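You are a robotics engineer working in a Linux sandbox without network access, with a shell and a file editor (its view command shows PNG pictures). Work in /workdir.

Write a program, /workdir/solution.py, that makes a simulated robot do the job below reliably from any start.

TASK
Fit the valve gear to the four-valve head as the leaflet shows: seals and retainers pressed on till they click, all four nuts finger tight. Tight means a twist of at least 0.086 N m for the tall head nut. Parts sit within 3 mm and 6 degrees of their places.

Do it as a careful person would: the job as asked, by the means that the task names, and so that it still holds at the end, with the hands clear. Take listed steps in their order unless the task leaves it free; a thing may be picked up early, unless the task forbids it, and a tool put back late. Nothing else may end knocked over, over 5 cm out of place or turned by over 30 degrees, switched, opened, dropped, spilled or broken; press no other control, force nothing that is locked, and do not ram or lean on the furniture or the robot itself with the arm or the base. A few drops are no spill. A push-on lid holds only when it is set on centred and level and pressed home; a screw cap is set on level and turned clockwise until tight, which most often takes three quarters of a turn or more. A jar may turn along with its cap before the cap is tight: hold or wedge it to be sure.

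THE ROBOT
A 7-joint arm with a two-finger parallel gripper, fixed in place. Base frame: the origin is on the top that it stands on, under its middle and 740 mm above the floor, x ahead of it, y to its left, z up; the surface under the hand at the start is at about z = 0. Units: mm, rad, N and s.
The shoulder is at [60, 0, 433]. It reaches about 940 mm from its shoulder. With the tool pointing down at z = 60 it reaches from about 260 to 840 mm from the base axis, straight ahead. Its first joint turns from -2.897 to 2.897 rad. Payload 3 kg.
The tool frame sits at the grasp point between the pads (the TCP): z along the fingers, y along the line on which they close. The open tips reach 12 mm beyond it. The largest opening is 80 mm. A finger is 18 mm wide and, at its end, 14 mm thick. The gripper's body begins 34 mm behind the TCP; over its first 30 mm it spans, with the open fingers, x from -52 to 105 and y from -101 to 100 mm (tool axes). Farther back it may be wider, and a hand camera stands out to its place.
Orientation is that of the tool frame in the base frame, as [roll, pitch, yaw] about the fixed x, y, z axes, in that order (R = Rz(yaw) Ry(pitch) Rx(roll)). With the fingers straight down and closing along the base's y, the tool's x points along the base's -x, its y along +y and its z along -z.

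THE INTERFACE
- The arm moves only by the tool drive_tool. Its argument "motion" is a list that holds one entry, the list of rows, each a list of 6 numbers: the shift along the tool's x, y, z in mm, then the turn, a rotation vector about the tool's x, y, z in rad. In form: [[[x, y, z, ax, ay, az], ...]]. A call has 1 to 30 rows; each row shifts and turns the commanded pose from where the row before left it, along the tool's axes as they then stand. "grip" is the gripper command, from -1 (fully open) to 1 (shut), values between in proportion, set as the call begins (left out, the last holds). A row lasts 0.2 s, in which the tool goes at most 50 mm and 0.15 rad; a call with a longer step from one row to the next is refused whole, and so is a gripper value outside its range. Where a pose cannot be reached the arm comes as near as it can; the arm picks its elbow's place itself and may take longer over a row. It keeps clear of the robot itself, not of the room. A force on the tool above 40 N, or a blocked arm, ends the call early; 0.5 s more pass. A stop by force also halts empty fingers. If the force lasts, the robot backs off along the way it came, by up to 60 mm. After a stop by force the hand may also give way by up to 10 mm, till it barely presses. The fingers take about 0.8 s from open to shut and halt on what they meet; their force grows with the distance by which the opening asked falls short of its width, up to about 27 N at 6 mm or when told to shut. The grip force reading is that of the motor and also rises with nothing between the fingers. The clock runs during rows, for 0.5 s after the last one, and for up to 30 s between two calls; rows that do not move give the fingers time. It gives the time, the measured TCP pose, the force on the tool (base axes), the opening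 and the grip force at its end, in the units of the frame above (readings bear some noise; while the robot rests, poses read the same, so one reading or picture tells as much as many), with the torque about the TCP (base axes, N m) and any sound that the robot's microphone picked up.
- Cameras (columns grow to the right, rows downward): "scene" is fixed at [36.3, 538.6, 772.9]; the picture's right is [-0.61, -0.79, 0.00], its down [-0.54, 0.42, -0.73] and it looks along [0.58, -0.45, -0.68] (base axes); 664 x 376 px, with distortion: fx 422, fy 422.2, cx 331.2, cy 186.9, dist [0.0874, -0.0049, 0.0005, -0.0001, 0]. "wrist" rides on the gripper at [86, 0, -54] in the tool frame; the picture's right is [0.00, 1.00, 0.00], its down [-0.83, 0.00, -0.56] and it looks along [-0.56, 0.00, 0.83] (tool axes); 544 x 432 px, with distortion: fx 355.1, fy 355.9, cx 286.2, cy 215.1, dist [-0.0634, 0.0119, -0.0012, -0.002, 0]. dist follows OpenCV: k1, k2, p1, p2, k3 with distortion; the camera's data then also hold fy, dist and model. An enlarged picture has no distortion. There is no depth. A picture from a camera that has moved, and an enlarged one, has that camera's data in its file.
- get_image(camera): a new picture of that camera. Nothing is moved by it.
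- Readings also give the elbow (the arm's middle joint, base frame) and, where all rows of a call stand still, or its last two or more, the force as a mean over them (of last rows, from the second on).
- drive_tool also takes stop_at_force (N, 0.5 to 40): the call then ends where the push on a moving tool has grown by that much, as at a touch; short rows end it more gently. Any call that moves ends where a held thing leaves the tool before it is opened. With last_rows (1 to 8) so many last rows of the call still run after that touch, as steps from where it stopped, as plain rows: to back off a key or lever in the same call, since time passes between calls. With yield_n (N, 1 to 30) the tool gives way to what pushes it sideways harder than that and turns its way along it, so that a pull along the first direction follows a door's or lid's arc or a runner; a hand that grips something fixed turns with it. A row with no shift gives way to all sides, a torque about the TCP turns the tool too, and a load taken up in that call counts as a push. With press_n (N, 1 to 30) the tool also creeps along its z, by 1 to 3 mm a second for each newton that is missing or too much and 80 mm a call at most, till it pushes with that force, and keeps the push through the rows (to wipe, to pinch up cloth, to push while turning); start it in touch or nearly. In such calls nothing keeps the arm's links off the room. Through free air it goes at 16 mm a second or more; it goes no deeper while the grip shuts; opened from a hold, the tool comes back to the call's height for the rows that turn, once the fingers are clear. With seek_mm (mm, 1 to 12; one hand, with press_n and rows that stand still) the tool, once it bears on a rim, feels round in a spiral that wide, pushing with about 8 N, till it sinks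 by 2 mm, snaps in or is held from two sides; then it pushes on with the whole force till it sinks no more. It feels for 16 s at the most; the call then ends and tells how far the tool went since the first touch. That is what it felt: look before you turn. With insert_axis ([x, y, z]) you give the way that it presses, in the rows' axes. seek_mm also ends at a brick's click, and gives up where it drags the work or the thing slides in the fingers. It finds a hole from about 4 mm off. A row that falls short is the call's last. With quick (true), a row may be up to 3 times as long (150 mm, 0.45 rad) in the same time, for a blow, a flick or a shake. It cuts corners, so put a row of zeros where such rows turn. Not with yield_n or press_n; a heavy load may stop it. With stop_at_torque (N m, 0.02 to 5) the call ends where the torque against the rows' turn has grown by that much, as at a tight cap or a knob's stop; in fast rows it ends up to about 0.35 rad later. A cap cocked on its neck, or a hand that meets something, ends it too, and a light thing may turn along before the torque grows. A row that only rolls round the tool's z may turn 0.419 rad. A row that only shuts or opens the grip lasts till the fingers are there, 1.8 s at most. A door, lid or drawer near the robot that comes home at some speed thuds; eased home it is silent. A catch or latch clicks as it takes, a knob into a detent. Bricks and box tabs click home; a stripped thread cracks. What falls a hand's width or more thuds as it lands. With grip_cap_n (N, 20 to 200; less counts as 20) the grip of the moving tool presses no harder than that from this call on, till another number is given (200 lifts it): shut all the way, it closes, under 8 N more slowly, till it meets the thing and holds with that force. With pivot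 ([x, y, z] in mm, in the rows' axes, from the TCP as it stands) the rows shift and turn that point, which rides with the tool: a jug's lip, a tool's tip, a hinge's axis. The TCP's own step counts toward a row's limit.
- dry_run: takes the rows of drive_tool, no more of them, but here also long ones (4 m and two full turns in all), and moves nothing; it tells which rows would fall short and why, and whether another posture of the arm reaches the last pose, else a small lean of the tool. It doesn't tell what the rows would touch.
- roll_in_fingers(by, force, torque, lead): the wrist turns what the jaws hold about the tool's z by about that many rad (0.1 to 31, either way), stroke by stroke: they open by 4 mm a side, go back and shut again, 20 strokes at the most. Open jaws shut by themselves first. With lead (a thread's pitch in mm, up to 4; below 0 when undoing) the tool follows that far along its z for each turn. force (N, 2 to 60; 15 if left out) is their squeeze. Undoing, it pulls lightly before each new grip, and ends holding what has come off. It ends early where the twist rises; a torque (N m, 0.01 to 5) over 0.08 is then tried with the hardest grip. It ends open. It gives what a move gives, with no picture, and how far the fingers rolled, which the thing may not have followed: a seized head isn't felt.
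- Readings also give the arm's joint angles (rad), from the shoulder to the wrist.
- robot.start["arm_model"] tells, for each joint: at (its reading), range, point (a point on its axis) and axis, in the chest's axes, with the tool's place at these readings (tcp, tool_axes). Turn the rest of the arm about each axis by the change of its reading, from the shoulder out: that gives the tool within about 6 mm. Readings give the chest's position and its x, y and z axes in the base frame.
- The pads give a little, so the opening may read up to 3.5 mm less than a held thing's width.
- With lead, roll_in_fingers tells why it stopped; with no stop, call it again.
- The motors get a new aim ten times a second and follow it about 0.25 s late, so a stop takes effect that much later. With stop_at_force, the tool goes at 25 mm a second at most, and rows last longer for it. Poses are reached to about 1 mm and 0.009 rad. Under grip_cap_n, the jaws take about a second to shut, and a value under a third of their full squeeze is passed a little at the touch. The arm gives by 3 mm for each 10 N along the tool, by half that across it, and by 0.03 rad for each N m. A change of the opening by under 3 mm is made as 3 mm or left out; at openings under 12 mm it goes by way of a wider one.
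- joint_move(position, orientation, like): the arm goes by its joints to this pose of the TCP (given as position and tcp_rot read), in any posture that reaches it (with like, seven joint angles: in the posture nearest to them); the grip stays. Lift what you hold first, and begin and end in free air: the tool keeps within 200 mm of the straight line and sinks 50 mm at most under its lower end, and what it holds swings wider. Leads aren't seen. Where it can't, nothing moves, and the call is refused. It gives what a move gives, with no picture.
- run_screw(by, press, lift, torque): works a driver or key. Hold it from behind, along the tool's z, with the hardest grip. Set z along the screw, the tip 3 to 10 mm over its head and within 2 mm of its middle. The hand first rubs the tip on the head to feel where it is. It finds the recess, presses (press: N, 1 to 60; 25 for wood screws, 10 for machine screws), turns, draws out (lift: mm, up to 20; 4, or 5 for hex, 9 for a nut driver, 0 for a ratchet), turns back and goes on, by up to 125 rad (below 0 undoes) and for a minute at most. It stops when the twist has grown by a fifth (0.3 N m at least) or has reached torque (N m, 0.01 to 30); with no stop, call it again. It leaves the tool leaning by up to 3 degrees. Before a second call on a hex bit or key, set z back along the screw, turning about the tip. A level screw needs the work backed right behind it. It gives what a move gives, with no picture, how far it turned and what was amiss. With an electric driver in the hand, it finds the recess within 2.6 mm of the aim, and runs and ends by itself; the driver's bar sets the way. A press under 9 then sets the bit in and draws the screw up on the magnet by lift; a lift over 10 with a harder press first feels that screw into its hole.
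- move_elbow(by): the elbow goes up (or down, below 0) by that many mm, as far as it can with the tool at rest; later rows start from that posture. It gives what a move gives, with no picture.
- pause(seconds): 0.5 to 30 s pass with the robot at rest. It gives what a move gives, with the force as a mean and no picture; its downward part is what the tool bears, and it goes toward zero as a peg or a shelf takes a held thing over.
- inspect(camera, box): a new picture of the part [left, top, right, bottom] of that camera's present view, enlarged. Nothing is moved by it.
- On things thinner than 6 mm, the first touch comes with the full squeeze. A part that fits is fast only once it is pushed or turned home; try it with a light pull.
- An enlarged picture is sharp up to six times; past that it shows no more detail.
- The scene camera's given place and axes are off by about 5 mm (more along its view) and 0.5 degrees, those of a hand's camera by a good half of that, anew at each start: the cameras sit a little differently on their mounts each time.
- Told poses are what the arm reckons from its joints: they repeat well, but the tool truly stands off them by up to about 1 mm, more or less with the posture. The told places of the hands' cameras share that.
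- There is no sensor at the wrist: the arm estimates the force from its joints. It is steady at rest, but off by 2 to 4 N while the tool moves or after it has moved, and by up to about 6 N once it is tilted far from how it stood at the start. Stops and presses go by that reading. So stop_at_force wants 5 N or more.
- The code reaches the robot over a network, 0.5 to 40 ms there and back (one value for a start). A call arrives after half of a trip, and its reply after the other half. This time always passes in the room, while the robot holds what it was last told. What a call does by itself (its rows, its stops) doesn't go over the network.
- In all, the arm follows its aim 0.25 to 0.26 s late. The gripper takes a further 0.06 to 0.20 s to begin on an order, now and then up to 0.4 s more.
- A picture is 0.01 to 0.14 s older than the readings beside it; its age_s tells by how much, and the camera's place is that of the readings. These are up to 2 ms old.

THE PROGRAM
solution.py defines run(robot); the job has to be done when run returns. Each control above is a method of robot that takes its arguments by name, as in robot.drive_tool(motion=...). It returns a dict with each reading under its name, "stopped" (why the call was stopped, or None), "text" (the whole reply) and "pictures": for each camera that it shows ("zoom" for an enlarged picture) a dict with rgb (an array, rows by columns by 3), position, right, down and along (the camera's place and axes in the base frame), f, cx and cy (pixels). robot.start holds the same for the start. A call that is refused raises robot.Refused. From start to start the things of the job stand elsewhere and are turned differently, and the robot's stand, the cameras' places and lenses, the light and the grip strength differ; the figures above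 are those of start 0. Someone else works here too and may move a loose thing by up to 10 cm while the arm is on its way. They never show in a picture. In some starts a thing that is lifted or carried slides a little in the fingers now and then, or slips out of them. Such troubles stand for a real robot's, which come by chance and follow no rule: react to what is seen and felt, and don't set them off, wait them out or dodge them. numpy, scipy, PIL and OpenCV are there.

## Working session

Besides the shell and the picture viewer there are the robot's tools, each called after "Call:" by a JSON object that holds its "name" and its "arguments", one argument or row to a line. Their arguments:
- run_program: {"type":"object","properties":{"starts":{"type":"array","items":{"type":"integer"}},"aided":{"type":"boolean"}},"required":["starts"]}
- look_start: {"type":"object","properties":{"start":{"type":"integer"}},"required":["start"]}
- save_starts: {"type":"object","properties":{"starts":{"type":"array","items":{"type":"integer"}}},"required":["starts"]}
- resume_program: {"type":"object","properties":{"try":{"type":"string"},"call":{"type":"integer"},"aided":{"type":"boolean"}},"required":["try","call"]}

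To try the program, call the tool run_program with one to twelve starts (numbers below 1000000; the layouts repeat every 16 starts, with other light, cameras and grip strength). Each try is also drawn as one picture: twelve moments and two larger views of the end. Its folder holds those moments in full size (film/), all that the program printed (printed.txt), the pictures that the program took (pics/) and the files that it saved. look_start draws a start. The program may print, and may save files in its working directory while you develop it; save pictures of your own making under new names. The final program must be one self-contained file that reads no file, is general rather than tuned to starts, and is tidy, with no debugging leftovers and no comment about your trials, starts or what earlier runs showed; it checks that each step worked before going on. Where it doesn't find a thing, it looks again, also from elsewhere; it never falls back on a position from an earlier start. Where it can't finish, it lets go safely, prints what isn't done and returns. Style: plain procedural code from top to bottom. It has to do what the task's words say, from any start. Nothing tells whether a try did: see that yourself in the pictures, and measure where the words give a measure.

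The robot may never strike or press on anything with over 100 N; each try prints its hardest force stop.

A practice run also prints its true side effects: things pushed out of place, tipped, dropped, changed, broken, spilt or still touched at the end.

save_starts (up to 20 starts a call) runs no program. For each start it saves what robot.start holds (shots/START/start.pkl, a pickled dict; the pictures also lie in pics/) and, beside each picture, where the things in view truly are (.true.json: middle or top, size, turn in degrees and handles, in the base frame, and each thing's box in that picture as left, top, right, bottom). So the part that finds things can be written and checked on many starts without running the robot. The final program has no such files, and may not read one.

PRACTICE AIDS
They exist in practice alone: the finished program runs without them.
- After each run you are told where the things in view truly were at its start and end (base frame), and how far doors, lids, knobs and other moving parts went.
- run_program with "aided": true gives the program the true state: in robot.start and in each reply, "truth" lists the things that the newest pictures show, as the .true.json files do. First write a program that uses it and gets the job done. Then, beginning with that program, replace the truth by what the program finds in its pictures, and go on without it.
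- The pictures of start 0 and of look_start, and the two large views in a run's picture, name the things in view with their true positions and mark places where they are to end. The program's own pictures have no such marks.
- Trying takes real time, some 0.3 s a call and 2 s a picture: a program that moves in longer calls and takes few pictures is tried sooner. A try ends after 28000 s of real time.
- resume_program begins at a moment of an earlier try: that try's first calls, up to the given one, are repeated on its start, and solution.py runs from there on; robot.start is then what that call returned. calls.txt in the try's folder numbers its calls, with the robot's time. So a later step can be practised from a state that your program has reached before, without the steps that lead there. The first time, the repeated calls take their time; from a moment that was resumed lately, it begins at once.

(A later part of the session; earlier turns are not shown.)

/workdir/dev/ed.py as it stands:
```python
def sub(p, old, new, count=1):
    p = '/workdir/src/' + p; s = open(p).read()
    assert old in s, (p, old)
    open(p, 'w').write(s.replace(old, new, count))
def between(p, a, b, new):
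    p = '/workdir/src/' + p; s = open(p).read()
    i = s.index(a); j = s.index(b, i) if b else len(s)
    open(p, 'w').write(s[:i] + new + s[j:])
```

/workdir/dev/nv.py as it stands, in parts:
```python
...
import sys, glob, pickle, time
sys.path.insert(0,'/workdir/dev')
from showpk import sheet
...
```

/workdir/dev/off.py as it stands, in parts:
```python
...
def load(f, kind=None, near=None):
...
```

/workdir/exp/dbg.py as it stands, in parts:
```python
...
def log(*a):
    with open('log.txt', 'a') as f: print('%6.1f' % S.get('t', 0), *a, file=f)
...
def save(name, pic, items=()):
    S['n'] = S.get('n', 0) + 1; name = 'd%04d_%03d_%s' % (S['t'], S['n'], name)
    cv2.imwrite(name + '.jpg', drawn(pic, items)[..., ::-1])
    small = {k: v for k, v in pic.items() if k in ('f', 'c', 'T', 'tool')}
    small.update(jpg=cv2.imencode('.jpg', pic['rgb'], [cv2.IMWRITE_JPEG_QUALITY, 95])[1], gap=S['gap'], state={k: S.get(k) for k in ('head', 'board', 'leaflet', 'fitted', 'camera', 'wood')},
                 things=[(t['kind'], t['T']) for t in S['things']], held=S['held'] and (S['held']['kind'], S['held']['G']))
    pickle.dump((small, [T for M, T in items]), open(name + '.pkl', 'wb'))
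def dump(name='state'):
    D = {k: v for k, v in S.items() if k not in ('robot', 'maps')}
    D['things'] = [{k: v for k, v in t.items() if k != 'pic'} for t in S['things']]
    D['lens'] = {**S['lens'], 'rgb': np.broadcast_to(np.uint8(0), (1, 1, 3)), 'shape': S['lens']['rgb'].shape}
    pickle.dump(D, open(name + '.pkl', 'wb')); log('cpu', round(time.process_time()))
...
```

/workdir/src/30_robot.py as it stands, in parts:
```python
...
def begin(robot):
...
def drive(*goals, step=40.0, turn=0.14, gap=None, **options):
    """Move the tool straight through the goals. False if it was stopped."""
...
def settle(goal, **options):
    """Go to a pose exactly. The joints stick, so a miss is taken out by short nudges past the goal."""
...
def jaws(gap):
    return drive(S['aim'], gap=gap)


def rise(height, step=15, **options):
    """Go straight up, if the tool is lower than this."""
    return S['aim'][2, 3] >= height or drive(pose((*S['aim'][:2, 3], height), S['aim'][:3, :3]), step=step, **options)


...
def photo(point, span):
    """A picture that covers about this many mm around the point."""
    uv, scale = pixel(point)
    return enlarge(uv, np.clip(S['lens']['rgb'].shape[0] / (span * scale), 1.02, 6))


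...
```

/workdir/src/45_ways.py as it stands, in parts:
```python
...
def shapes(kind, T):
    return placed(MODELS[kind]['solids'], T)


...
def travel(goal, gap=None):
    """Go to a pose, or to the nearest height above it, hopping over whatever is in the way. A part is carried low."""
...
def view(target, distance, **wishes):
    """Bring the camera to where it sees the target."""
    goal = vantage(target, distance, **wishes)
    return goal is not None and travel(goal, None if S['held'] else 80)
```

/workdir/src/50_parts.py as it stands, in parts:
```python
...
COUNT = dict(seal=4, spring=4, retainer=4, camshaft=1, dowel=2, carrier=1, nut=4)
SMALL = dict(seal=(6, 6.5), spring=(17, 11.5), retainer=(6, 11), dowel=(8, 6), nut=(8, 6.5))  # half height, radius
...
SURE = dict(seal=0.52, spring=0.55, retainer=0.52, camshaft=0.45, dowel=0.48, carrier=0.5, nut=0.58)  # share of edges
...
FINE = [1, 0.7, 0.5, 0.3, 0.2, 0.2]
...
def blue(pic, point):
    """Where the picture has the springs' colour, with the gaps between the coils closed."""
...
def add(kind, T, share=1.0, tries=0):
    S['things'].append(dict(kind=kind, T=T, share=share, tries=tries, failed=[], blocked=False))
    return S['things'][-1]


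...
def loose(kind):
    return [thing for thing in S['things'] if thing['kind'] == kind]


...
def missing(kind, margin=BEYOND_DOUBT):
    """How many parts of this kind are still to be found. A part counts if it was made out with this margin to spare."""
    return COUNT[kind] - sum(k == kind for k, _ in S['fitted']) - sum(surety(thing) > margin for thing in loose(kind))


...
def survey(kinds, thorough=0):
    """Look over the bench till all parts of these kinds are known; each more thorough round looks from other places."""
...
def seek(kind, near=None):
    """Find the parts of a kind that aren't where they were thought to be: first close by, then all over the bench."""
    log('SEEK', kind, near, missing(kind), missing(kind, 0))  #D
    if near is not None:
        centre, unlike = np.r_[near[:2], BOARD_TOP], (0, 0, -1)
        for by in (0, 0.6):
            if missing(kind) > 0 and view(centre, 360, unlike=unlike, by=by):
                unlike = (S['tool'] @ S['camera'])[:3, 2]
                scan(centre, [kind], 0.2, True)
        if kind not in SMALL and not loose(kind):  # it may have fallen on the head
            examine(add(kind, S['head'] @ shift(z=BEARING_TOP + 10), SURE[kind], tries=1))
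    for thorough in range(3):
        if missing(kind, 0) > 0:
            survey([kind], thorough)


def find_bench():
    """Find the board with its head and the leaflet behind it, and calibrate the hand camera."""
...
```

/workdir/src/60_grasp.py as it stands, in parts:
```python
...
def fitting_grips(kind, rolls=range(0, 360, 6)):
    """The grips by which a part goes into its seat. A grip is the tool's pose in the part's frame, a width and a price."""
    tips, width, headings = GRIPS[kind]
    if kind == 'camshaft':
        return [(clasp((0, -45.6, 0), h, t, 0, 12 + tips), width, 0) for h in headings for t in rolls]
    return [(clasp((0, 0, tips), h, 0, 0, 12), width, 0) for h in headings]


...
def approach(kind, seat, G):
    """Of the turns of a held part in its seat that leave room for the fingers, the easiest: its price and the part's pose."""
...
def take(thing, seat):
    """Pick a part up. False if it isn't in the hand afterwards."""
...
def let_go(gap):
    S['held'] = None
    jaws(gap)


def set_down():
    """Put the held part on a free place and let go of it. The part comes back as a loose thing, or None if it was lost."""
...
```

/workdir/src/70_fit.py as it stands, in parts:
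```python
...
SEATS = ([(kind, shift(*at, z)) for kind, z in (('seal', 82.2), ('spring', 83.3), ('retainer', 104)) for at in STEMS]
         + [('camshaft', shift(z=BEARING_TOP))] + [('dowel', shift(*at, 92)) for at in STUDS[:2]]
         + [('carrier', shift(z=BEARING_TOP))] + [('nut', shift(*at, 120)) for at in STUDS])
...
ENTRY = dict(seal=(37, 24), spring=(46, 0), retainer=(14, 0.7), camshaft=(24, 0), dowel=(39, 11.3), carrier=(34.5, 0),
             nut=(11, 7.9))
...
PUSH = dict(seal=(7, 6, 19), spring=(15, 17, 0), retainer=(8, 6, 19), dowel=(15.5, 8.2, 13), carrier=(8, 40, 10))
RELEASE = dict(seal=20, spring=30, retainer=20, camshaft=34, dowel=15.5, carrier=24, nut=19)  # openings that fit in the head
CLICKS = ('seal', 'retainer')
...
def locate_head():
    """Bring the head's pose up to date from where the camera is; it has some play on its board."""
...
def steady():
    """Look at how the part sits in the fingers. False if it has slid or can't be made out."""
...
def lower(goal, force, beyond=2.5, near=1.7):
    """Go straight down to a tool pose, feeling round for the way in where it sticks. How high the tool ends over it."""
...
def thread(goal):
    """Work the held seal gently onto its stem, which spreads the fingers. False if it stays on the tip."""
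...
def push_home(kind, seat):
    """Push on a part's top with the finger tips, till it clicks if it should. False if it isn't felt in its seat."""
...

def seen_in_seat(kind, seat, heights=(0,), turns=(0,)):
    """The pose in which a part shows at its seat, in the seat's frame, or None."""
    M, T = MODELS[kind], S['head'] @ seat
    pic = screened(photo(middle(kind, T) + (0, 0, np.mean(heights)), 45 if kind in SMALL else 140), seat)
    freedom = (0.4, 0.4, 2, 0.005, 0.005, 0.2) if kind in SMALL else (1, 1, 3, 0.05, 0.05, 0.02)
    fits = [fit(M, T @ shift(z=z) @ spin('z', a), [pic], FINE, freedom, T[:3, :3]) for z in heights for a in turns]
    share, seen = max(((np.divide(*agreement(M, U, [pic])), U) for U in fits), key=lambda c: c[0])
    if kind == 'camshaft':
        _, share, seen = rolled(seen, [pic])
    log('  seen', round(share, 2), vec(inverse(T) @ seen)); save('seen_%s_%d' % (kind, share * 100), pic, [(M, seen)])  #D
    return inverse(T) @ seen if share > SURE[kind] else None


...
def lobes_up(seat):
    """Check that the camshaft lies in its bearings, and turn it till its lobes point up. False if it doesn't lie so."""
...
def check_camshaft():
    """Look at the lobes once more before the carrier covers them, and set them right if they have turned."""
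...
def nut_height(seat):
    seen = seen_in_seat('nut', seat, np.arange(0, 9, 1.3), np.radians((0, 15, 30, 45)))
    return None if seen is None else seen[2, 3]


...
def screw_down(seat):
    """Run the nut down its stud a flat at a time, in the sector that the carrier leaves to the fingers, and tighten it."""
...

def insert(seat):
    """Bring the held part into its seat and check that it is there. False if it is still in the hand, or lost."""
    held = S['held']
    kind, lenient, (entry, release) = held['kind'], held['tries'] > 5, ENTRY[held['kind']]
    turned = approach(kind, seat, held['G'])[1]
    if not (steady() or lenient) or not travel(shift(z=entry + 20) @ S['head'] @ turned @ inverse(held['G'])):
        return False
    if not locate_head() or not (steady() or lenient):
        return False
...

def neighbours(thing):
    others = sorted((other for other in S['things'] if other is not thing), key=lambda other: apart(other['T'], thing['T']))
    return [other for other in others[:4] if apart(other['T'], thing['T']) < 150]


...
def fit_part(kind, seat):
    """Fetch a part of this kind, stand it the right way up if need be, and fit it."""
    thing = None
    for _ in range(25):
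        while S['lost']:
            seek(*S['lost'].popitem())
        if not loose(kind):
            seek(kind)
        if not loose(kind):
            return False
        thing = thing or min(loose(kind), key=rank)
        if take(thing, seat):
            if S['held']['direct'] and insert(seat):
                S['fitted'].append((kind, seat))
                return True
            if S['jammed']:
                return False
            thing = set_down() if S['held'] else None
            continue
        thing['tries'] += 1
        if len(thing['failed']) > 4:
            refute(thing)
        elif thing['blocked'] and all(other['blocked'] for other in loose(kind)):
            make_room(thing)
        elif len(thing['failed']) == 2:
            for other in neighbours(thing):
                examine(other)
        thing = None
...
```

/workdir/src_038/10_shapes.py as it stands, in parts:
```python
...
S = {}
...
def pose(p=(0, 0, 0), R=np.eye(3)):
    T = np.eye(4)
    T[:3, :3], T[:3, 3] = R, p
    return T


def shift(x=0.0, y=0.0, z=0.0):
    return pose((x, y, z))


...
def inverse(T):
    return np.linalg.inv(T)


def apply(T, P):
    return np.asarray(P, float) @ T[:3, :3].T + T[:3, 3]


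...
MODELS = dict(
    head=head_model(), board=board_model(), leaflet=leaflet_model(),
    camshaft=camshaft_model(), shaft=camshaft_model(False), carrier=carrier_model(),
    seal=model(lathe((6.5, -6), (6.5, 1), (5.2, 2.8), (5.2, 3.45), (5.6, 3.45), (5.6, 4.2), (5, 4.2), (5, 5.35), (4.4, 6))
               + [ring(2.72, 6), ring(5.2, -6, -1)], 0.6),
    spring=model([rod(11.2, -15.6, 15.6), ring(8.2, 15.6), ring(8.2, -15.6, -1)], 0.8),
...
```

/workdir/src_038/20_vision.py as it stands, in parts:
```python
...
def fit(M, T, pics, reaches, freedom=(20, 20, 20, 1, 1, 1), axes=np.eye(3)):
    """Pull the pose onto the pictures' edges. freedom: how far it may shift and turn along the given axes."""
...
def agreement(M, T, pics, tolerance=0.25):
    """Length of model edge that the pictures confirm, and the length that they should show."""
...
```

```bash
cd /workdir; for s in 70 78 79 71; do echo "-- $s"; awk '/LET FALL/{p=1} /=====/{p=0} p' runs/042_start$s/log.txt | grep -E 'LET|examine|plan|FAILED|BLOCK|lower|seen|STOP' | sed -E 's/ +/ /g' | cut -c1-130; done; grep -hE 'dry|swing|SWING|strayed|REFUSED' runs/042*/log.txt | cut -c1-220
```

```text
-- 70
 617.6 LET FALL camshaft [-2. -2.89]
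 649.0 examine camshaft 179 0.72 [ 495.3 -127.67 89.68] [ 0.67 -0.84 -9.98] 6
 659.2 examine camshaft 201 0.74 [ 495.27 -127.48 89.37] [-0.03 0.19 -0.31] 6
 659.2 plan 1.15 width 26.8 tool z [ 0. -0. -1.] G [ -0. -45.6 23.7] direct
 696.7 lower -0.4 F 4.4 miss [-0.17 -0.05]
 700.3 seen 0.79 [-0.23 -0.18 -0.02 -0. -0.01 0.1 ]
 858.8 LET FALL carrier [-0.78 1.73]
 869.2 examine carrier 243 0.67 [ 495.26 -127.13 90.01] [-0.15 0.41 -9.64] 0
 875.4 examine carrier 254 0.67 [ 495.78 -127.24 89.56] [ 0.52 -0.11 -0.45] 0
 875.4 plan 0.0 width 17.1 tool z [ 0.01 0. -1. ] G [ 0. 0. 42.5] direct
 902.5 lower 0.1 F 2.9 miss [ 0.39 -0.05]
 906.4 ! p [ 494.5 -128.1 142.1] F [0. 0.2 0.7] gap 7.4 STOP stopped in row 5: the force on the tool changed by as much as was ask
 907.9 lower 0.5 F 0.7 miss [-0.07 -0.59]
-- 78
 634.0 LET FALL camshaft [ 0.03 -0.46]
 644.4 examine camshaft 169 0.7 [441.06 209.85 89.99] [ 0. -0.46 -9.66] 7
 655.3 examine camshaft 205 0.73 [440.87 209.95 89.64] [-0.18 0.1 -0.35] 6
 655.3 plan 0.05 width 26.8 tool z [ 0. -0. -1.] G [ -0. -45.6 23.7] direct
 698.7 lower 0.0 F 5.1 miss [-0.13 0.01]
 701.9 seen 0.8 [ 0.14 0.46 0.64 0.02 -0.69 0.01]
 848.2 LET FALL carrier [ 1. -0.36]
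 859.9 examine carrier 225 0.65 [441.05 210.58 90.61] [ 0.14 0.9 -9.04] 0
 866.2 examine carrier 255 0.67 [441.19 210.44 90.24] [ 0.14 -0.14 -0.37] 0
 866.2 plan 0.0 width 17.1 tool z [ 0.01 -0. -1. ] G [ 0. 0. 42.5] direct
 897.2 ! p [440.6 210.3 132.8] F [ 1.7 1.1 -2.5] gap 17.8 STOP stopped in row 13: the force on the tool changed by as much as was 
 900.7 lower 0.4 F 3.2 miss [-0.94 -0.31]
 904.7 ! p [441.2 210.2 142.3] F [0.3 0.5 0.2] gap 7.4 STOP stopped in row 4: the force on the tool changed by as much as was aske
 906.1 lower 0.6 F 0.6 miss [-0.21 -0.25]
-- 79
 681.7 LET FALL camshaft [ 1.73 -0.91]
 694.8 examine camshaft 170 0.71 [489.58 260.66 89.51] [ -0.18 0.61 -10.14] 7
 705.8 examine camshaft 170 0.71 [490.61 260.36 90.05] [ 1.03 -0.3 0.54] 7
 705.8 plan 0.05 width 26.8 tool z [ 0.02 0. -1. ] G [ -0. -45.6 23.7] direct
 745.6 lower -0.5 F 3.3 miss [-0.41 0.05]
 749.3 seen 0.78 [ 0.19 -0.15 -0.18 0.07 2.13 0.01]
 877.2 LET FALL carrier [21.41 11.31]
 892.4 examine carrier 360 0.75 [512.06 269.56 108.52] [21.06 9.72 8.88] 5
 899.0 examine carrier 379 0.77 [512.34 269.35 108.89] [ 0.28 -0.21 0.36] 5
 899.0 plan 0.07 width 17.1 tool z [ 0.08 -0. -1. ] G [ 0. -0. 42.5] direct
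 930.4 lower 0.4 F 5.0 miss [ 0.18 -0.15]
 938.8 ! p [490.6 260.1 142.3] F [-1.1 2. 1.5] gap 7.5 STOP stopped in row 5: the force on the tool changed by as much as was aske
 940.3 lower 0.6 F 2.7 miss [ 0.2 -0.1]
-- 71
 732.5 LET FALL camshaft [-1.83 -2.31]
 768.0 examine camshaft 145 0.67 [ 210.32 -440.23 89.22] [ -0.26 -0.58 -10.43] 12
 777.7 examine camshaft 161 0.68 [ 210.56 -440.26 89.1 ] [ 0.24 -0.04 -0.12] 12
 777.7 plan 0.12 width 26.8 tool z [-0. -0.1 -0.99] G [-0. 45.6 23.7] direct
 820.4 ! p [ 255.5 -442.6 113.3] F [-0.8 -1.5 0.2] gap 26.3 STOP stopped in row 9: the force on the tool changed by as much as was
 823.0 lower -0.2 F 1.7 miss [-0.53 0.32]
 826.6 seen 0.65 [ 0.35 0.63 -0.21 0. 1.36 0.05]
1053.5 LET FALL carrier [-7.32 12.31]
1074.7 examine carrier 318 0.71 [ 196.93 -416.77 104.45] [-13.76 22.95 4.8 ] 1
1080.1 examine carrier 265 0.68 [ 196.79 -416.93 104.41] [-0.14 -0.16 -0.05] 1
1080.1 plan 0.01 width 17.1 tool z [ 0.01 0.02 -1. ] G [ 0. 0. 42.5] direct
1105.2 lower 0.2 F 4.6 miss [-0.03 0.21]
1111.1 ! p [ 210.7 -439.5 142.1] F [ 0.2 -1.6 2.2] gap 7.5 STOP stopped in row 5: the force on the tool changed by as much as was 
1112.6 lower 0.5 F 2.7 miss [0.08 0.19]
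  11.4     strayed True
  11.4     swing 0.0 [-1.55 -0.19  0.61  2.5  -0.67  0.81 -1.25] [-0.87 -0.15 -0.06  2.49 -0.8   0.89 -1.17]
 278.1     strayed True
 278.1     swing 0.0 [-0.81 -0.02 -0.68  2.69  0.04  1.05  0.06] [-1.49 -0.01  0.01  2.69  0.06  1.05  0.04]
 613.0     strayed True
 613.0     swing 0.0 [-0.47  0.28 -0.77  2.45 -0.54  0.77 -0.8 ] [-1.17  0.21 -0.09  2.42 -0.74  0.87 -0.67]
 376.8     strayed True
 376.8     swing 0.0 [-1.29  0.66 -0.29  2.22 -0.89 -0.19 -2.15] [-1.32  0.63 -0.14  2.31 -0.13 -0.19 -2.86]
 721.7     strayed True
 721.7     swing 0.0 [ 0.77  0.29 -0.56  2.13  0.68  1.23  0.59] [0.17 0.25 0.06 2.15 0.53 1.14 0.7 ]
 358.7     strayed True
 358.7     swing 0.0 [ 0.4   0.35  0.25  2.8   0.66 -0.22 -0.37] [ 0.62  0.34 -0.13  2.84 -0.09 -0.21  0.24]
 384.0     strayed True
 384.0     swing 0.0 [-0.11  0.38  0.47  2.69 -0.74  0.22 -2.08] [ 0.52  0.31  0.04  2.73  0.14  0.15 -2.73]
```

```bash
cd /workdir
grep -n -A14 'def spring_model\|def coil' src/10_shapes.py | head -70; grep -n 'MODELS' src/10_shapes.py; sed -n '/^def agreement/,/^def /p' src/20_vision.py; ./lg.sh 042_start68 100 135 170
```

```text
240:MODELS = dict(
250:MODELS['coil'] = model([rod(11.2, -15.6, 15.6)], 0.8)
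251:MODELS['coil']['sharp'][:] = False
def agreement(M, T, pics, tolerance=0.25):
    """Length of model edge that the pictures confirm, and the length that they should show."""
    found = total = 0.0
    for pic in pics:
        X, uv, n, length, scale = outline(M, T, pic)
        if len(X) >= 5:
            span = max(tolerance * np.median(scale), 1.0)
            off, clear = snap(pic, uv, n, span * 1.5)
            found += np.sum(length * clear * np.exp(-0.5 * (off / span) ** 2))
            total += length.sum()
    return found, total + 1e-6


def grain(pic, shrink):
 102.2 spot 1.04 [-0.27 -0.51] spring 52 0.98 [ 134.22 -748.9 29. ] 0 None
 102.2 spot 0.26 [-0.02 -0.01] dowel -5 0.0 [ 403.98 -775.03 6.55] 70 None
 102.2 SEEK carrier None 0 0
 102.2 SEEK camshaft None 0 0
 102.2 cpu 89
 102.2 missing {'dowel': np.int64(1)}
 102.2 ===== spring [33. 15. 83.3]
 111.5 examine spring 47 0.96 [ 274.13 -570.96 29. ] [-0.65 -0.21 -0. ] 0
 111.5 plan 0.0 width 23 tool z [ 0. 0. -1.] G [ 0. -0. 15.] direct
 118.6 hover 0.81 [ 0.13 -1.09 -0. ] 0
 123.1 miss [ 0.07 0.29 0.3 0.03 0.11 -0.21]
 124.0 gap 21.8 of 23
 125.3 inhand 0.53 [-0.07 0.21 0.34] [0.34 1.07 0.04]
 126.2 ! p [ 264.4 -460.7 151.5] F [-0.7 0.4 -0.4] gap 0.0 STOP stopped in row 14: the held thing left the tool; the commanded pose is now the measured one 
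 126.2 SLIP since 5.5 at [-20.09 -3.04 135.7 ]
 129.5 SEEK spring [ 264.05 -460.18 136.47] 1 1
 132.0 spot 0.41 [-0.35 -0.57] spring 43 0.0 [ 275.44 -472.94 83.65] 0 None
 132.0 spot 0.3 [-0.32 -0.51] spring 43 0.0 [ 275.38 -472.88 83.65] 0 None
```

```bash
cd /workdir; sed -n 236,255p src/10_shapes.py; grep -n -B1 -A8 'spring' src/10_shapes.py | sed -n 1,30p; for f in runs/036*/log.txt runs/042*/log.txt; do awk '/=====/{k=$3} /inhand/ && k=="spring"{printf "%s ", $3}' $f; done | tr ' ' '\n' | sort -n | awk '{a[NR]=$1} END{print NR, a[2], a[int(NR*.05)], a[int(NR*.25)], a[int(NR*.5)], a[NR]}'; cat > dev/t_seat.py <<'E'
from off import *
rows = []
for f in sorted(glob.glob('/workdir/runs/042_start7[0-9]/d*_head_*.pkl')):
    pic, poses = load(f); S['head'] = poses[0]
    if not S['held'] or S['held']['kind'] != 'spring': continue
    out = []
    for kind, seat in SEATS[4:8]:
        full = any(k == kind and np.allclose(s, seat) for k, s in S['fitted'])
        keep = [(k, s) for k, s in S['fitted'] if not np.allclose(s, seat)]
        p = dict(pic, screens=pic['screens'] + shapes('head', S['head']) + [x for k, s in keep for x in shapes(k, S['head'] @ s)] + shapes('spring', pic['tool'] @ S['held']['G']))
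        T = S['head'] @ seat
        U = fit(MODELS['spring'], T, [p], FINE, (0.4, 0.4, 2, 0.005, 0.005, 0.2), T[:3, :3])
        a = agreement(MODELS['spring'], U, [p]); b = agreement(MODELS['coil'], T, [blue(p, T[:3, 3])], 1.0)
        rows.append((full, a[0] / a[1], b[0] / b[1]))
rows = np.array(rows)
for full in (0, 1):
    print(full, (rows[:, 0] == full).sum(), np.percentile(rows[rows[:, 0] == full, 1:], (0, 10, 50, 90, 100), axis=0).T)
E
cd dev; python3 t_seat.py
```

```text
                line([(8.77, 14.34, -3.9), (8.77, 14.18, 8)], (1, 0, 0), T=T)]
    return model(out, 0.5)


MODELS = dict(
    head=head_model(), board=board_model(), leaflet=leaflet_model(),
    camshaft=camshaft_model(), shaft=camshaft_model(False), carrier=carrier_model(),
    seal=model(lathe((6.5, -6), (6.5, 1), (5.2, 2.8), (5.2, 3.45), (5.6, 3.45), (5.6, 4.2), (5, 4.2), (5, 5.35), (4.4, 6))
               + [ring(2.72, 6), ring(5.2, -6, -1)], 0.6),
    spring=model([rod(11.2, -15.6, 15.6), ring(8.2, 15.6), ring(8.2, -15.6, -1)], 0.8),
    retainer=model(lathe((7, -6), (7.8, -5.2), (7.8, -3), (11, -3), (11, 0.5), (6.5, 1.25), (6.5, 6))
                   + [ring(2.72, 6), ring(3.57, -6, -1)], 0.6),
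    dowel=model(lathe((5.5, -8), (6, -7.45), (6, 7.45), (5.5, 8)) + [ring(4.7, 8), ring(4.7, -8, -1)], 0.6),
    nut=model([rod(8.15, -8, -6.45), rod(7.5, -6.45, 8, n=6, rims=(0, 1)), ring(4.3, 8), ring(4.3, -8, -1)], 0.6))
MODELS['coil'] = model([rod(11.2, -15.6, 15.6)], 0.8)
MODELS['coil']['sharp'][:] = False
STAND = [block(-200, 148, -132, 219, 0, 101)[1:], rod(85, 100, 330, (55, 0), 12)[1:]]
RIM = [block(*box, 66, 70.7)[1:] for s in (-1, 1) for box in ((s * 52, s * 56, -60, 60), (-48, 48, s * 64, s * 68))]


1:"""Fit the valve gear to the four-valve head: seals, springs, retainers, camshaft, dowels, carrier, nuts.
2-
3-Everything is located by matching edge models to the hand camera's pictures. Lengths are in mm, angles in rad,
4-poses are 4 x 4 matrices in the base frame unless said otherwise.
5-"""
6-import cv2
7-import numpy as np
8-from scipy.spatial.transform import Rotation
9-
--
244-               + [ring(2.72, 6), ring(5.2, -6, -1)], 0.6),
245:    spring=model([rod(11.2, -15.6, 15.6), ring(8.2, 15.6), ring(8.2, -15.6, -1)], 0.8),
246-    retainer=model(lathe((7, -6), (7.8, -5.2), (7.8, -3), (11, -3), (11, 0.5), (6.5, 1.25), (6.5, 6))
247-                   + [ring(2.72, 6), ring(3.57, -6, -1)], 0.6),
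248-    dowel=model(lathe((5.5, -8), (6, -7.45), (6, 7.45), (5.5, 8)) + [ring(4.7, 8), ring(4.7, -8, -1)], 0.6),
249-    nut=model([rod(8.15, -8, -6.45), rod(7.5, -6.45, 8, n=6, rims=(0, 1)), ring(4.3, 8), ring(4.3, -8, -1)], 0.6))
250-MODELS['coil'] = model([rod(11.2, -15.6, 15.6)], 0.8)
251-MODELS['coil']['sharp'][:] = False
252-STAND = [block(-200, 148, -132, 219, 0, 101)[1:], rod(85, 100, 330, (55, 0), 12)[1:]]
253-RIM = [block(*box, 66, 70.7)[1:] for s in (-1, 1) for box in ((s * 52, s * 56, -60, 60), (-48, 48, s * 64, s * 68))]
181 0.46 0.53 0.58 0.63 0.75
0 66 [[0.06 0.09 0.15 0.22 0.3 ]
 [0.   0.01 0.07 0.13 0.17]]
1 30 [[0.44 0.49 0.61 0.67 0.71]
 [0.34 0.4  0.61 0.88 0.95]]
```

```bash
cd /workdir; cat > /tmp/e.py <<'E'
import sys; sys.path.insert(0, '/workdir/dev')
from ed import *
sub('70_fit.py', '''def seen_in_seat(kind, seat, heights=(0,), turns=(0,)):
    """The pose in which a part shows at its seat, in the seat's frame, or None."""
    M, T = MODELS[kind], S['head'] @ seat
''', '''def seen_in_seat(kind, seat, heights):
    """The pose in which a part shows at about one of these heights over its seat, in the seat's frame, or None."""
    M, T, turns = MODELS[kind], S['head'] @ seat, np.radians((0, 15, 30, 45) if kind == 'nut' else (0,))
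''')
sub('70_fit.py', '''    return inverse(T) @ seen if share > SURE[kind] else None''',
 '''    return inverse(T) @ seen if share > (0.38 if kind == 'spring' else SURE[kind]) else None''')
sub('70_fit.py', '''np.arange(0, 9, 1.3), np.radians((0, 15, 30, 45)))''', '''np.arange(0, 9, 1.3))''')
between('70_fit.py', '''def insert(seat):''', '''def neighbours(''', '''def secure(kind, seat, goal):
    """Make a part fast that has been set on its seat from this tool pose. False if it isn't found to be in place."""
    entry, release = ENTRY[kind]
    if kind == 'nut':
        if not S['held']:
            jaws(RELEASE[kind])
            drive(shift(z=release) @ goal, step=3, stop_at_force=8)
        done = screw_down(seat)
        jaws(RELEASE[kind])
    else:
        if S['held']:
            drive(shift(z=S['tool'][2, 3] - goal[2, 3]) @ goal)
        let_go(RELEASE[kind])
        done = kind in PUSH and (S['clicked'] and kind in CLICKS or push_home(kind, seat))
    rise(goal[2, 3] + entry + 20, 10)
    if kind == 'camshaft':
        done = lobes_up(seat)
    elif S['jammed'] and kind in PUSH:
        seen = seen_in_seat(kind, seat, (0, 3, 6))
        done = seen is not None and seen[2, 3] < 2.5
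        S['jammed'] = not done
    S['fitted'] += [(kind, seat)] * bool(done)
    return done


def insert(seat):
    """Bring the held part into its seat and make it fast. If that fails, it is still in the hand, loose or lost."""
    held = S['held']
    kind, lenient, (entry, release) = held['kind'], held['tries'] > 5, ENTRY[held['kind']]
    turned = approach(kind, seat, held['G'])[1]
    if not (steady() or lenient) or not travel(shift(z=entry + 20) @ S['head'] @ turned @ inverse(held['G'])):
        return
    if not locate_head() or not (steady() or lenient):
        return
    goal, S['clicked'] = S['head'] @ turned @ inverse(held['G']), False
    settle(shift(z=entry) @ goal)
    stuck = kind == 'seal' and not thread(goal)
    if S['held'] and not stuck:
        left = lower(shift(z=release) @ goal, 10, 0 if kind in ('seal', 'dowel') else 2.5)
        stuck = left > (2.5 if kind in ('nut', 'camshaft', 'carrier') else 5)
    if S['held'] and stuck:
        rise(goal[2, 3] + entry + 15, 5)
        return
    S['lost'].pop(kind, None)
    if not secure(kind, seat, goal):
        log('  INSERT FAILED')  #D
        if kind in SMALL:
            S['lost'][kind] = (S['head'] @ seat)[:3, 3]
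        else:
            add(kind, S['head'] @ seat, tries=held['tries'] + 1)


def vacant(seat):
    return all(seat is not taken for _, taken in S['fitted'])


def fallen_in(kind, near):
    """If a part that was lost over the head has fallen into a seat of its kind, finish fitting it there."""
    H, _, _ = fitting_grips(kind, [0])[0]
    for seat in (seat for k, seat in SEATS if k == kind and vacant(seat)):
        if np.linalg.norm((near - apply(S['head'], seat[:3, 3]))[:2]) < 50:
            grip = approach(kind, seat, inverse(H))[1] @ H
            log('  FALLEN IN?', seat[:3, 3])  #D
            if travel(shift(z=ENTRY[kind][0] + 20) @ S['head'] @ grip, RELEASE[kind]) and locate_head():
                S['clicked'] = False
                if seen_in_seat(kind, seat, (0, 3, 8)) is not None and secure(kind, seat, S['head'] @ grip):
                    return


''')
between('70_fit.py', '''    thing = None
    for _ in range(25):''', '''        thing['tries'] += 1''', '''    thing = None
    for _ in range(25):
        if kind in S['lost'] and not S['jammed']:
            fallen_in(kind, S['lost'][kind])
        while S['lost'] and not S['jammed']:
            seek(*S['lost'].popitem())
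        if vacant(seat) and not S['jammed'] and not loose(kind):
            seek(kind)
        if not vacant(seat) or S['jammed'] or not loose(kind):
            break
        thing = thing or min(loose(kind), key=rank)
        if take(thing, seat):
            if S['held']['direct']:
                insert(seat)
            thing = set_down() if S['held'] else None
            continue
''')
sub('70_fit.py', '''        thing = None
    return False


def assemble''', '''        thing = None
    return not vacant(seat)


def assemble''')
sub('50_parts.py', '''if kind not in SMALL and not loose(kind):''', '''if kind not in SMALL and missing(kind, 0) > 0:''')
E
python3 /tmp/e.py; sed -n '/^def fit_part/,/^def assemble/p' src/70_fit.py
```

```text
def fit_part(kind, seat):
    """Fetch a part of this kind, stand it the right way up if need be, and fit it."""
    thing = None
    for _ in range(25):
        if kind in S['lost'] and not S['jammed']:
            fallen_in(kind, S['lost'][kind])
        while S['lost'] and not S['jammed']:
            seek(*S['lost'].popitem())
        if vacant(seat) and not S['jammed'] and not loose(kind):
            seek(kind)
        if not vacant(seat) or S['jammed'] or not loose(kind):
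            break
        thing = thing or min(loose(kind), key=rank)
        if take(thing, seat):
            if S['held']['direct']:
                insert(seat)
            thing = set_down() if S['held'] else None
            continue
        thing['tries'] += 1
        if len(thing['failed']) > 4:
            refute(thing)
        elif thing['blocked'] and all(other['blocked'] for other in loose(kind)):
            make_room(thing)
        elif len(thing['failed']) == 2:
            for other in neighbours(thing):
                examine(other)
        thing = None
    return not vacant(seat)


def assemble():
```

```bash
cd /workdir; cat > /tmp/e.py <<'E'
import sys; sys.path.insert(0, '/workdir/dev')
from ed import *
between('70_fit.py', '''        while S['lost'] and not S['jammed']:''', '''        thing = thing or min(''', '''        if S['jammed'] or not vacant(seat):
            break
        while S['lost']:
            seek(*S['lost'].popitem())
        if not loose(kind):
            seek(kind)
        if not loose(kind):
            break
''')
sub('70_fit.py', '''    S['fitted'] += [(kind, seat)] * bool(done)
    return done''', '''    if done:
        S['fitted'].append((kind, seat))
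        S['lost'].pop(kind, None)
    return done''')
sub('70_fit.py', '''    S['lost'].pop(kind, None)
    if not secure(kind, seat, goal):''', '''    if not secure(kind, seat, goal):''')
sub('70_fit.py', '''if need be, and fit it."""''', '''if need be, and fit it. False if the seat stays vacant."""''')
E
python3 /tmp/e.py; cat > exp/drops.py <<'E'

_insert = insert
_done = set()
def insert(seat):
    held = S['held']; kind = held['kind']
    index = [s is seat for _, s in SEATS].index(True)
    if index in (1, 5, 9, 12, 13, 15, 16) and index not in _done:
        _done.add(index)
        rng = np.random.default_rng(int(abs(S['head'][0, 3]) * 1000) + index)
        off = rng.normal(size=2) if rng.random() < 0.5 else rng.uniform(-45, 45, 2) - seat[:2, 3]
        turned = approach(kind, seat, held['G'])[1]
        if travel(shift(z=ENTRY[kind][0] + 20) @ S['head'] @ shift(*off) @ turned @ inverse(held['G'])):
            log('LET FALL', kind, off, off + seat[:2, 3])
            S['lost'][kind] = (S['tool'] @ held['G'])[:3, 3]
            let_go(45)
        return
    return _insert(seat)

def run(robot):
    begin(robot)
    find_bench()
    survey(list(COUNT))
    for kind in ('carrier', 'camshaft'):
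        seek(kind)
    dump('survey'); log('missing', {k: missing(k) for k in COUNT if missing(k)})
    for i, (kind, seat) in enumerate(SEATS):
        if i in (2, 3) or i > 16:
            continue
        log('=====', kind, seat[:3, 3])
        if kind == 'carrier':
            check_camshaft()
        if not fit_part(kind, seat):
            print('failed', kind, S['jammed']); S['jammed'] = False
        log('STILL', {k: (missing(k), missing(k, 0)) for k in COUNT if missing(k)})
        if i in (1, 5, 9, 12, 13, 15, 16):
            if view(apply(S['head'], (0, 0, 80)), 260, by=0): save('after_%d' % i, photo(apply(S['head'], (0, 0, 80)), 220))
    print(S['doubts'], S['t'])
E
./mk.sh drops
```

```text
2007 solution.py
```

Call:
{"name": "run_program", "arguments": {
  "starts": [77,68,92,79,66,73]
}}

```text
start 77: the program ran to its end; ended at 2258 s after 1376 calls; force stops 0; side effects: none; picture: runs/043_start77/film.png
truly, at the start (base frame, mm): valve spring middle [427.0, 64.0, 17.0], turned -105.0 degrees; valve spring middle [759.0, 133.0, 29.0], turned 53.0 degrees; valve spring middle [489.0, 85.0, 29.0], turned -170.0 degrees; valve spring middle [533.0, 82.0, 29.0], turned 74.0 degrees; camshaft middle [460.0, 333.0, 28.0], turned 107.0 degrees; hollow dowel middle [273.0, 71.0, 8.0], turned -72.0 degrees; hollow dowel middle [380.0, 108.0, 20.0], turned -150.0 degrees; rocker carrier middle [122.0, 311.0, 28.0], turned 5.0 degrees; stem seal middle [711.0, 229.0, 18.0], turned 27.0 degrees; spring retainer middle [820.0, 282.0, 18.0], turned -102.0 degrees; stem seal middle [550.0, 310.0, 18.0], turned 170.0 degrees; spring retainer middle [573.0, 386.0, 6.0], turned -70.0 degrees; stem seal middle [612.0, 345.0, 18.0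], turned 70.0 degrees; spring retainer middle [775.0, 377.0, 6.0], turned 43.0 degrees; stem seal middle [632.0, 87.0, 18.0], turned 105.0 degrees; spring retainer middle [810.0, 102.0, 18.0], turned -115.0 degrees
truly, at the end (base frame, mm): valve spring middle [523.0, 195.0, 84.0], turned 25.0 degrees; valve spring middle [523.0, 225.0, 84.0], turned -157.0 degrees; valve spring middle [457.0, 195.0, 84.0], turned -29.0 degrees; valve spring middle [457.0, 225.0, 84.0], turned 35.0 degrees; camshaft middle [490.0, 214.0, 90.0], turned 180.0 degrees; rocker carrier middle [490.0, 210.0, 110.0], turned 0.0 degrees; spring retainer middle [523.0, 225.0, 104.0], turned 68.0 degrees; spring retainer middle [457.0, 195.0, 104.0], turned -71.0 degrees; stem seal middle [506.0, 229.0, 73.0], turned 176.0 degrees; spring retainer middle [457.0, 225.0, 104.0], turned 114.0 degrees; stem seal middle [632.0, 87.0, 18.0], turned 105.0 degrees; spring retainer middle [523.0, 195.0, 104.0], turned -80.0 degrees; tall head nut middle [269.0, 246.0, 19.0], turned 54.0 degrees; tall head nut middle [210.0, 140.0, 19.0], turned 106.0 degrees; tall head nut middle [467.0, 166.0, 121.0], turned 133.0 degrees; tall head nut middle [512.0, 239.0, 103.0], turned 177.0 degrees
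[] 2257.9

start 68: the program ran to its end; ended at 2833 s after 1365 calls; force stops 1, the hardest at 40 N; side effects: none; picture: runs/043_start68/film.png
truly, at the start (base frame, mm): valve spring middle [274.0, -571.0, 29.0], turned 0.0 degrees; valve spring middle [133.0, -749.0, 29.0], turned -51.0 degrees; valve spring middle [395.0, -412.0, 29.0], turned -37.0 degrees; valve spring middle [402.0, -642.0, 29.0], turned -114.0 degrees; camshaft middle [79.0, -293.0, 16.0], turned 2.0 degrees; hollow dowel middle [139.0, -407.0, 20.0], turned -107.0 degrees; hollow dowel middle [348.0, -108.0, 20.0], turned -152.0 degrees; rocker carrier middle [210.0, -175.0, 32.0], turned 90.0 degrees; stem seal middle [222.0, -734.0, 18.0], turned 89.0 degrees; spring retainer middle [433.0, -572.0, 6.0], turned -81.0 degrees; stem seal middle [110.0, -586.0, 6.0], turned -81.0 degrees; spring retainer middle [388.0, -522.0, 18.0], turned -165.0 degrees; stem seal middle [402.0, -748.0, 18.0], turned -136.0 degrees; spring retainer middle [168.0, -668.0, 18.0], turned -19.0 degrees; stem seal middle [365.0, -656.0, 18.0], turned -86.0 degrees; spring retainer middle [150.0, -559.0, 18.0], turned -75.0 degrees
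truly, at the end (base frame, mm): valve spring middle [245.0, -406.0, 84.0], turned -108.0 degrees; valve spring middle [244.0, -473.0, 84.0], turned 78.0 degrees; valve spring middle [275.0, -407.0, 84.0], turned 19.0 degrees; valve spring middle [274.0, -472.0, 84.0], turned 128.0 degrees; camshaft middle [264.0, -440.0, 90.0], turned 90.0 degrees; rocker carrier middle [260.0, -440.0, 110.0], turned 90.0 degrees; stem seal middle [222.0, -734.0, 18.0], turned 89.0 degrees; spring retainer middle [275.0, -407.0, 104.0], turned 158.0 degrees; spring retainer middle [236.0, -426.0, 73.0], turned -92.0 degrees; stem seal middle [402.0, -748.0, 18.0], turned -136.0 degrees; spring retainer middle [245.0, -473.0, 104.0], turned -113.0 degrees; spring retainer middle [245.0, -407.0, 104.0], turned -171.0 degrees; tall head nut middle [422.0, -294.0, 8.0], turned -86.0 degrees; tall head nut middle [402.0, -135.0, 19.0], turned 172.0 degrees; tall head nut middle [224.0, -281.0, 19.0], turned 129.0 degrees; tall head nut middle [216.0, -417.0, 121.0], turned -78.0 degrees
failed retainer False
[] 2833.3

start 92: the program ran to its end; ended at 3007 s after 1458 calls; force stops 0; side effects: none; picture: runs/043_start92/film.png
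truly, at the start (base frame, mm): valve spring middle [640.0, -392.0, 29.0], turned -12.0 degrees; valve spring middle [662.0, -343.0, 29.0], turned 168.0 degrees; valve spring middle [626.0, -70.0, 11.0], turned -45.0 degrees; valve spring middle [669.0, -469.0, 17.0], turned -89.0 degrees; camshaft middle [239.0, 142.0, 22.0], turned 17.0 degrees; hollow dowel middle [511.0, -62.0, 20.0], turned 133.0 degrees; hollow dowel middle [354.0, 129.0, 20.0], turned -122.0 degrees; rocker carrier middle [237.0, -11.0, 32.0], turned 135.0 degrees; stem seal middle [482.0, 6.0, 18.0], turned -158.0 degrees; spring retainer middle [610.0, -297.0, 18.0], turned 2.0 degrees; spring retainer middle [755.0, -295.0, 18.0], turned -59.0 degrees; stem seal middle [599.0, -217.0, 18.0], turned 14.0 degrees; spring retainer middle [783.0, -356.0, 6.0], turned 130.0 degrees; stem seal middle [558.0, -404.0, 18.0], turned 76.0 degrees; tall head nut middle [553.0, -18.0, 7.0], turned 145.0 degrees; tall head nut middle [375.0, -239.0, 19.0], turned -27.0 degrees
truly, at the end (base frame, mm): valve spring middle [448.0, -143.0, 84.0], turned 34.0 degrees; valve spring middle [498.0, -191.0, 85.0], turned -32.0 degrees; valve spring middle [427.0, -164.0, 84.0], turned 112.0 degrees; valve spring middle [474.0, -212.0, 84.0], turned -65.0 degrees; camshaft middle [464.0, -174.0, 90.0], turned 135.0 degrees; hollow dowel middle [508.0, -162.0, 92.0], turned 166.0 degrees; hollow dowel middle [413.0, -193.0, 93.0], turned -30.0 degrees; rocker carrier middle [478.0, -145.0, 121.0], turned 157.0 degrees; spring retainer middle [427.0, -165.0, 104.0], turned 115.0 degrees; stem seal middle [512.0, -398.0, 18.0], turned 158.0 degrees; spring retainer middle [474.0, -211.0, 104.0], turned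 -82.0 degrees; spring retainer middle [448.0, -143.0, 104.0], turned -111.0 degrees; stem seal middle [559.0, -417.0, 18.0], turned 77.0 degrees; spring retainer middle [474.0, -183.0, 73.0], turned -94.0 degrees; tall head nut middle [553.0, -18.0, 7.0], turned 145.0 degrees; tall head nut middle [413.0, -192.0, 121.0], turned 94.0 degrees
failed retainer False
failed carrier False
[] 3007.3

start 79: the program ran to its end; ended at 1923 s after 1213 calls; force stops 0; side effects: none; picture: runs/043_start79/film.png
truly, at the start (base frame, mm): valve spring middle [430.0, 150.0, 29.0], turned 58.0 degrees; valve spring middle [588.0, 381.0, 29.0], turned -133.0 degrees; valve spring middle [498.0, 91.0, 11.0], turned 0.0 degrees; valve spring middle [549.0, 103.0, 11.0], turned -179.0 degrees; camshaft middle [325.0, 157.0, 28.0], turned 167.0 degrees; hollow dowel middle [298.0, 282.0, 20.0], turned 26.0 degrees; hollow dowel middle [144.0, 396.0, 20.0], turned -143.0 degrees; rocker carrier middle [225.0, 210.0, 32.0], turned -180.0 degrees; stem seal middle [838.0, 324.0, 18.0], turned -177.0 degrees; spring retainer middle [607.0, 144.0, 18.0], turned -92.0 degrees; stem seal middle [661.0, 318.0, 18.0], turned 48.0 degrees; spring retainer middle [760.0, 428.0, 6.0], turned 46.0 degrees; stem seal middle [860.0, 169.0, 6.0], turned -69.0 degrees; spring retainer middle [620.0, 299.0, 18.0], turned 128.0 degrees; stem seal middle [470.0, 398.0, 18.0], turned -126.0 degrees; spring retainer middle [664.0, 396.0, 18.0], turned 36.0 degrees
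truly, at the end (base frame, mm): valve spring middle [456.0, 245.0, 84.0], turned 111.0 degrees; valve spring middle [457.0, 275.0, 84.0], turned -33.0 degrees; valve spring middle [523.0, 275.0, 84.0], turned 170.0 degrees; valve spring middle [523.0, 244.0, 84.0], turned 109.0 degrees; camshaft middle [490.0, 264.0, 90.0], turned 180.0 degrees; hollow dowel middle [467.0, 216.0, 93.0], turned -90.0 degrees; hollow dowel middle [512.0, 304.0, 92.0], turned 79.0 degrees; rocker carrier middle [601.0, 386.0, 32.0], turned 59.0 degrees; stem seal middle [838.0, 324.0, 18.0], turned -177.0 degrees; spring retainer middle [456.0, 275.0, 104.0], turned 112.0 degrees; spring retainer middle [522.0, 275.0, 104.0], turned -159.0 degrees; stem seal middle [860.0, 169.0, 6.0], turned -69.0 degrees; spring retainer middle [456.0, 245.0, 104.0], turned -119.0 degrees; spring retainer middle [522.0, 245.0, 104.0], turned 131.0 degrees; tall head nut middle [423.0, 405.0, 19.0], turned -39.0 degrees; tall head nut middle [166.0, 356.0, 19.0], turned 10.0 degrees
failed carrier False
[] 1923.2

start 66: the program ran to its end; ended at 1824 s after 1086 calls; force stops 0; side effects: none; picture: runs/043_start66/film.png
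truly, at the start (base frame, mm): valve spring middle [730.0, 159.0, 29.0], turned 120.0 degrees; valve spring middle [874.0, 117.0, 29.0], turned -115.0 degrees; valve spring middle [811.0, 372.0, 17.0], turned -117.0 degrees; valve spring middle [678.0, 240.0, 29.0], turned -96.0 degrees; camshaft middle [357.0, 140.0, 28.0], turned -1.0 degrees; hollow dowel middle [259.0, 218.0, 20.0], turned -63.0 degrees; hollow dowel middle [417.0, 342.0, 20.0], turned -123.0 degrees; rocker carrier middle [186.0, 333.0, 27.0], turned 26.0 degrees; stem seal middle [711.0, 378.0, 6.0], turned 45.0 degrees; spring retainer middle [726.0, 116.0, 18.0], turned -87.0 degrees; stem seal middle [668.0, 369.0, 6.0], turned -173.0 degrees; spring retainer middle [776.0, 61.0, 6.0], turned 121.0 degrees; stem seal middle [484.0, 374.0, 6.0], turned 53.0 degrees; spring retainer middle [724.0, 72.0, 10.0], turned 54.0 degrees; stem seal middle [608.0, 345.0, 18.0], turned 34.0 degrees; spring retainer middle [825.0, 169.0, 18.0], turned 27.0 degrees
truly, at the end (base frame, mm): valve spring middle [508.0, 196.0, 84.0], turned 29.0 degrees; valve spring middle [508.0, 226.0, 84.0], turned -46.0 degrees; valve spring middle [574.0, 225.0, 84.0], turned -113.0 degrees; valve spring middle [574.0, 196.0, 84.0], turned 173.0 degrees; camshaft middle [541.0, 214.0, 90.0], turned 180.0 degrees; rocker carrier middle [541.0, 211.0, 110.0], turned 0.0 degrees; stem seal middle [711.0, 378.0, 6.0], turned 45.0 degrees; spring retainer middle [508.0, 196.0, 104.0], turned -127.0 degrees; spring retainer middle [574.0, 196.0, 104.0], turned -63.0 degrees; stem seal middle [484.0, 374.0, 6.0], turned 53.0 degrees; spring retainer middle [574.0, 226.0, 104.0], turned 60.0 degrees; spring retainer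 middle [508.0, 226.0, 104.0], turned 52.0 degrees; tall head nut middle [358.0, 269.0, 19.0], turned -100.0 degrees; tall head nut middle [266.0, 100.0, 19.0], turned 60.0 degrees; tall head nut middle [518.0, 167.0, 121.0], turned -49.0 degrees; tall head nut middle [308.0, 376.0, 7.0], turned -7.0 degrees
[] 1824.3

start 73: the program ran to its end; ended at 5573 s after 2712 calls; force stops 0; side effects: vg cam on the floor; vg dowel0 on the floor; picture: runs/043_start73/film.png
truly, at the start (base frame, mm): valve spring middle [535.0, -367.0, 17.0], turned 159.0 degrees; valve spring middle [591.0, -69.0, 29.0], turned 173.0 degrees; valve spring middle [794.0, -165.0, 11.0], turned -45.0 degrees; valve spring middle [754.0, -350.0, 29.0], turned 137.0 degrees; camshaft middle [296.0, 179.0, 22.0], turned 33.0 degrees; hollow dowel middle [385.0, -197.0, 20.0], turned 125.0 degrees; hollow dowel middle [510.0, 92.0, 6.0], turned -45.0 degrees; rocker carrier middle [260.0, -40.0, 32.0], turned 12.0 degrees; stem seal middle [471.0, 102.0, 18.0], turned -21.0 degrees; spring retainer middle [344.0, -181.0, 6.0], turned 132.0 degrees; stem seal middle [823.0, -280.0, 18.0], turned -78.0 degrees; spring retainer middle [583.0, -237.0, 18.0], turned -118.0 degrees; stem seal middle [797.0, -302.0, 18.0], turned 129.0 degrees; spring retainer middle [675.0, -107.0, 18.0], turned 173.0 degrees; stem seal middle [599.0, -20.0, 18.0], turned 47.0 degrees; spring retainer middle [620.0, -470.0, 6.0], turned -73.0 degrees
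truly, at the end (base frame, mm): valve spring middle [482.0, -94.0, 84.0], turned -55.0 degrees; valve spring middle [461.0, -115.0, 84.0], turned 36.0 degrees; valve spring middle [508.0, -161.0, 84.0], turned 144.0 degrees; valve spring middle [529.0, -140.0, 84.0], turned 51.0 degrees; hollow dowel middle [447.0, -142.0, 92.0], turned 27.0 degrees; rocker carrier middle [423.0, 102.0, 32.0], turned 153.0 degrees; stem seal middle [599.0, -314.0, 18.0], turned 167.0 degrees; spring retainer middle [461.0, -114.0, 104.0], turned -56.0 degrees; stem seal middle [823.0, -280.0, 18.0], turned -78.0 degrees; spring retainer middle [482.0, -93.0, 104.0], turned 15.0 degrees; spring retainer middle [486.0, -111.0, 77.0], turned -172.0 degrees; spring retainer middle [507.0, -161.0, 104.0], turned 154.0 degrees; tall head nut middle [502.0, -95.0, 75.0], turned 153.0 degrees; tall head nut middle [352.0, 106.0, 19.0], turned -173.0 degrees; tall head nut middle [447.0, -142.0, 121.0], turned -27.0 degrees; tall head nut middle [376.0, 171.0, 19.0], turned 117.0 degrees
failed retainer False
failed camshaft False
failed dowel False
failed carrier False
["the camshaft's lobes may not point up"] 5573.1
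```

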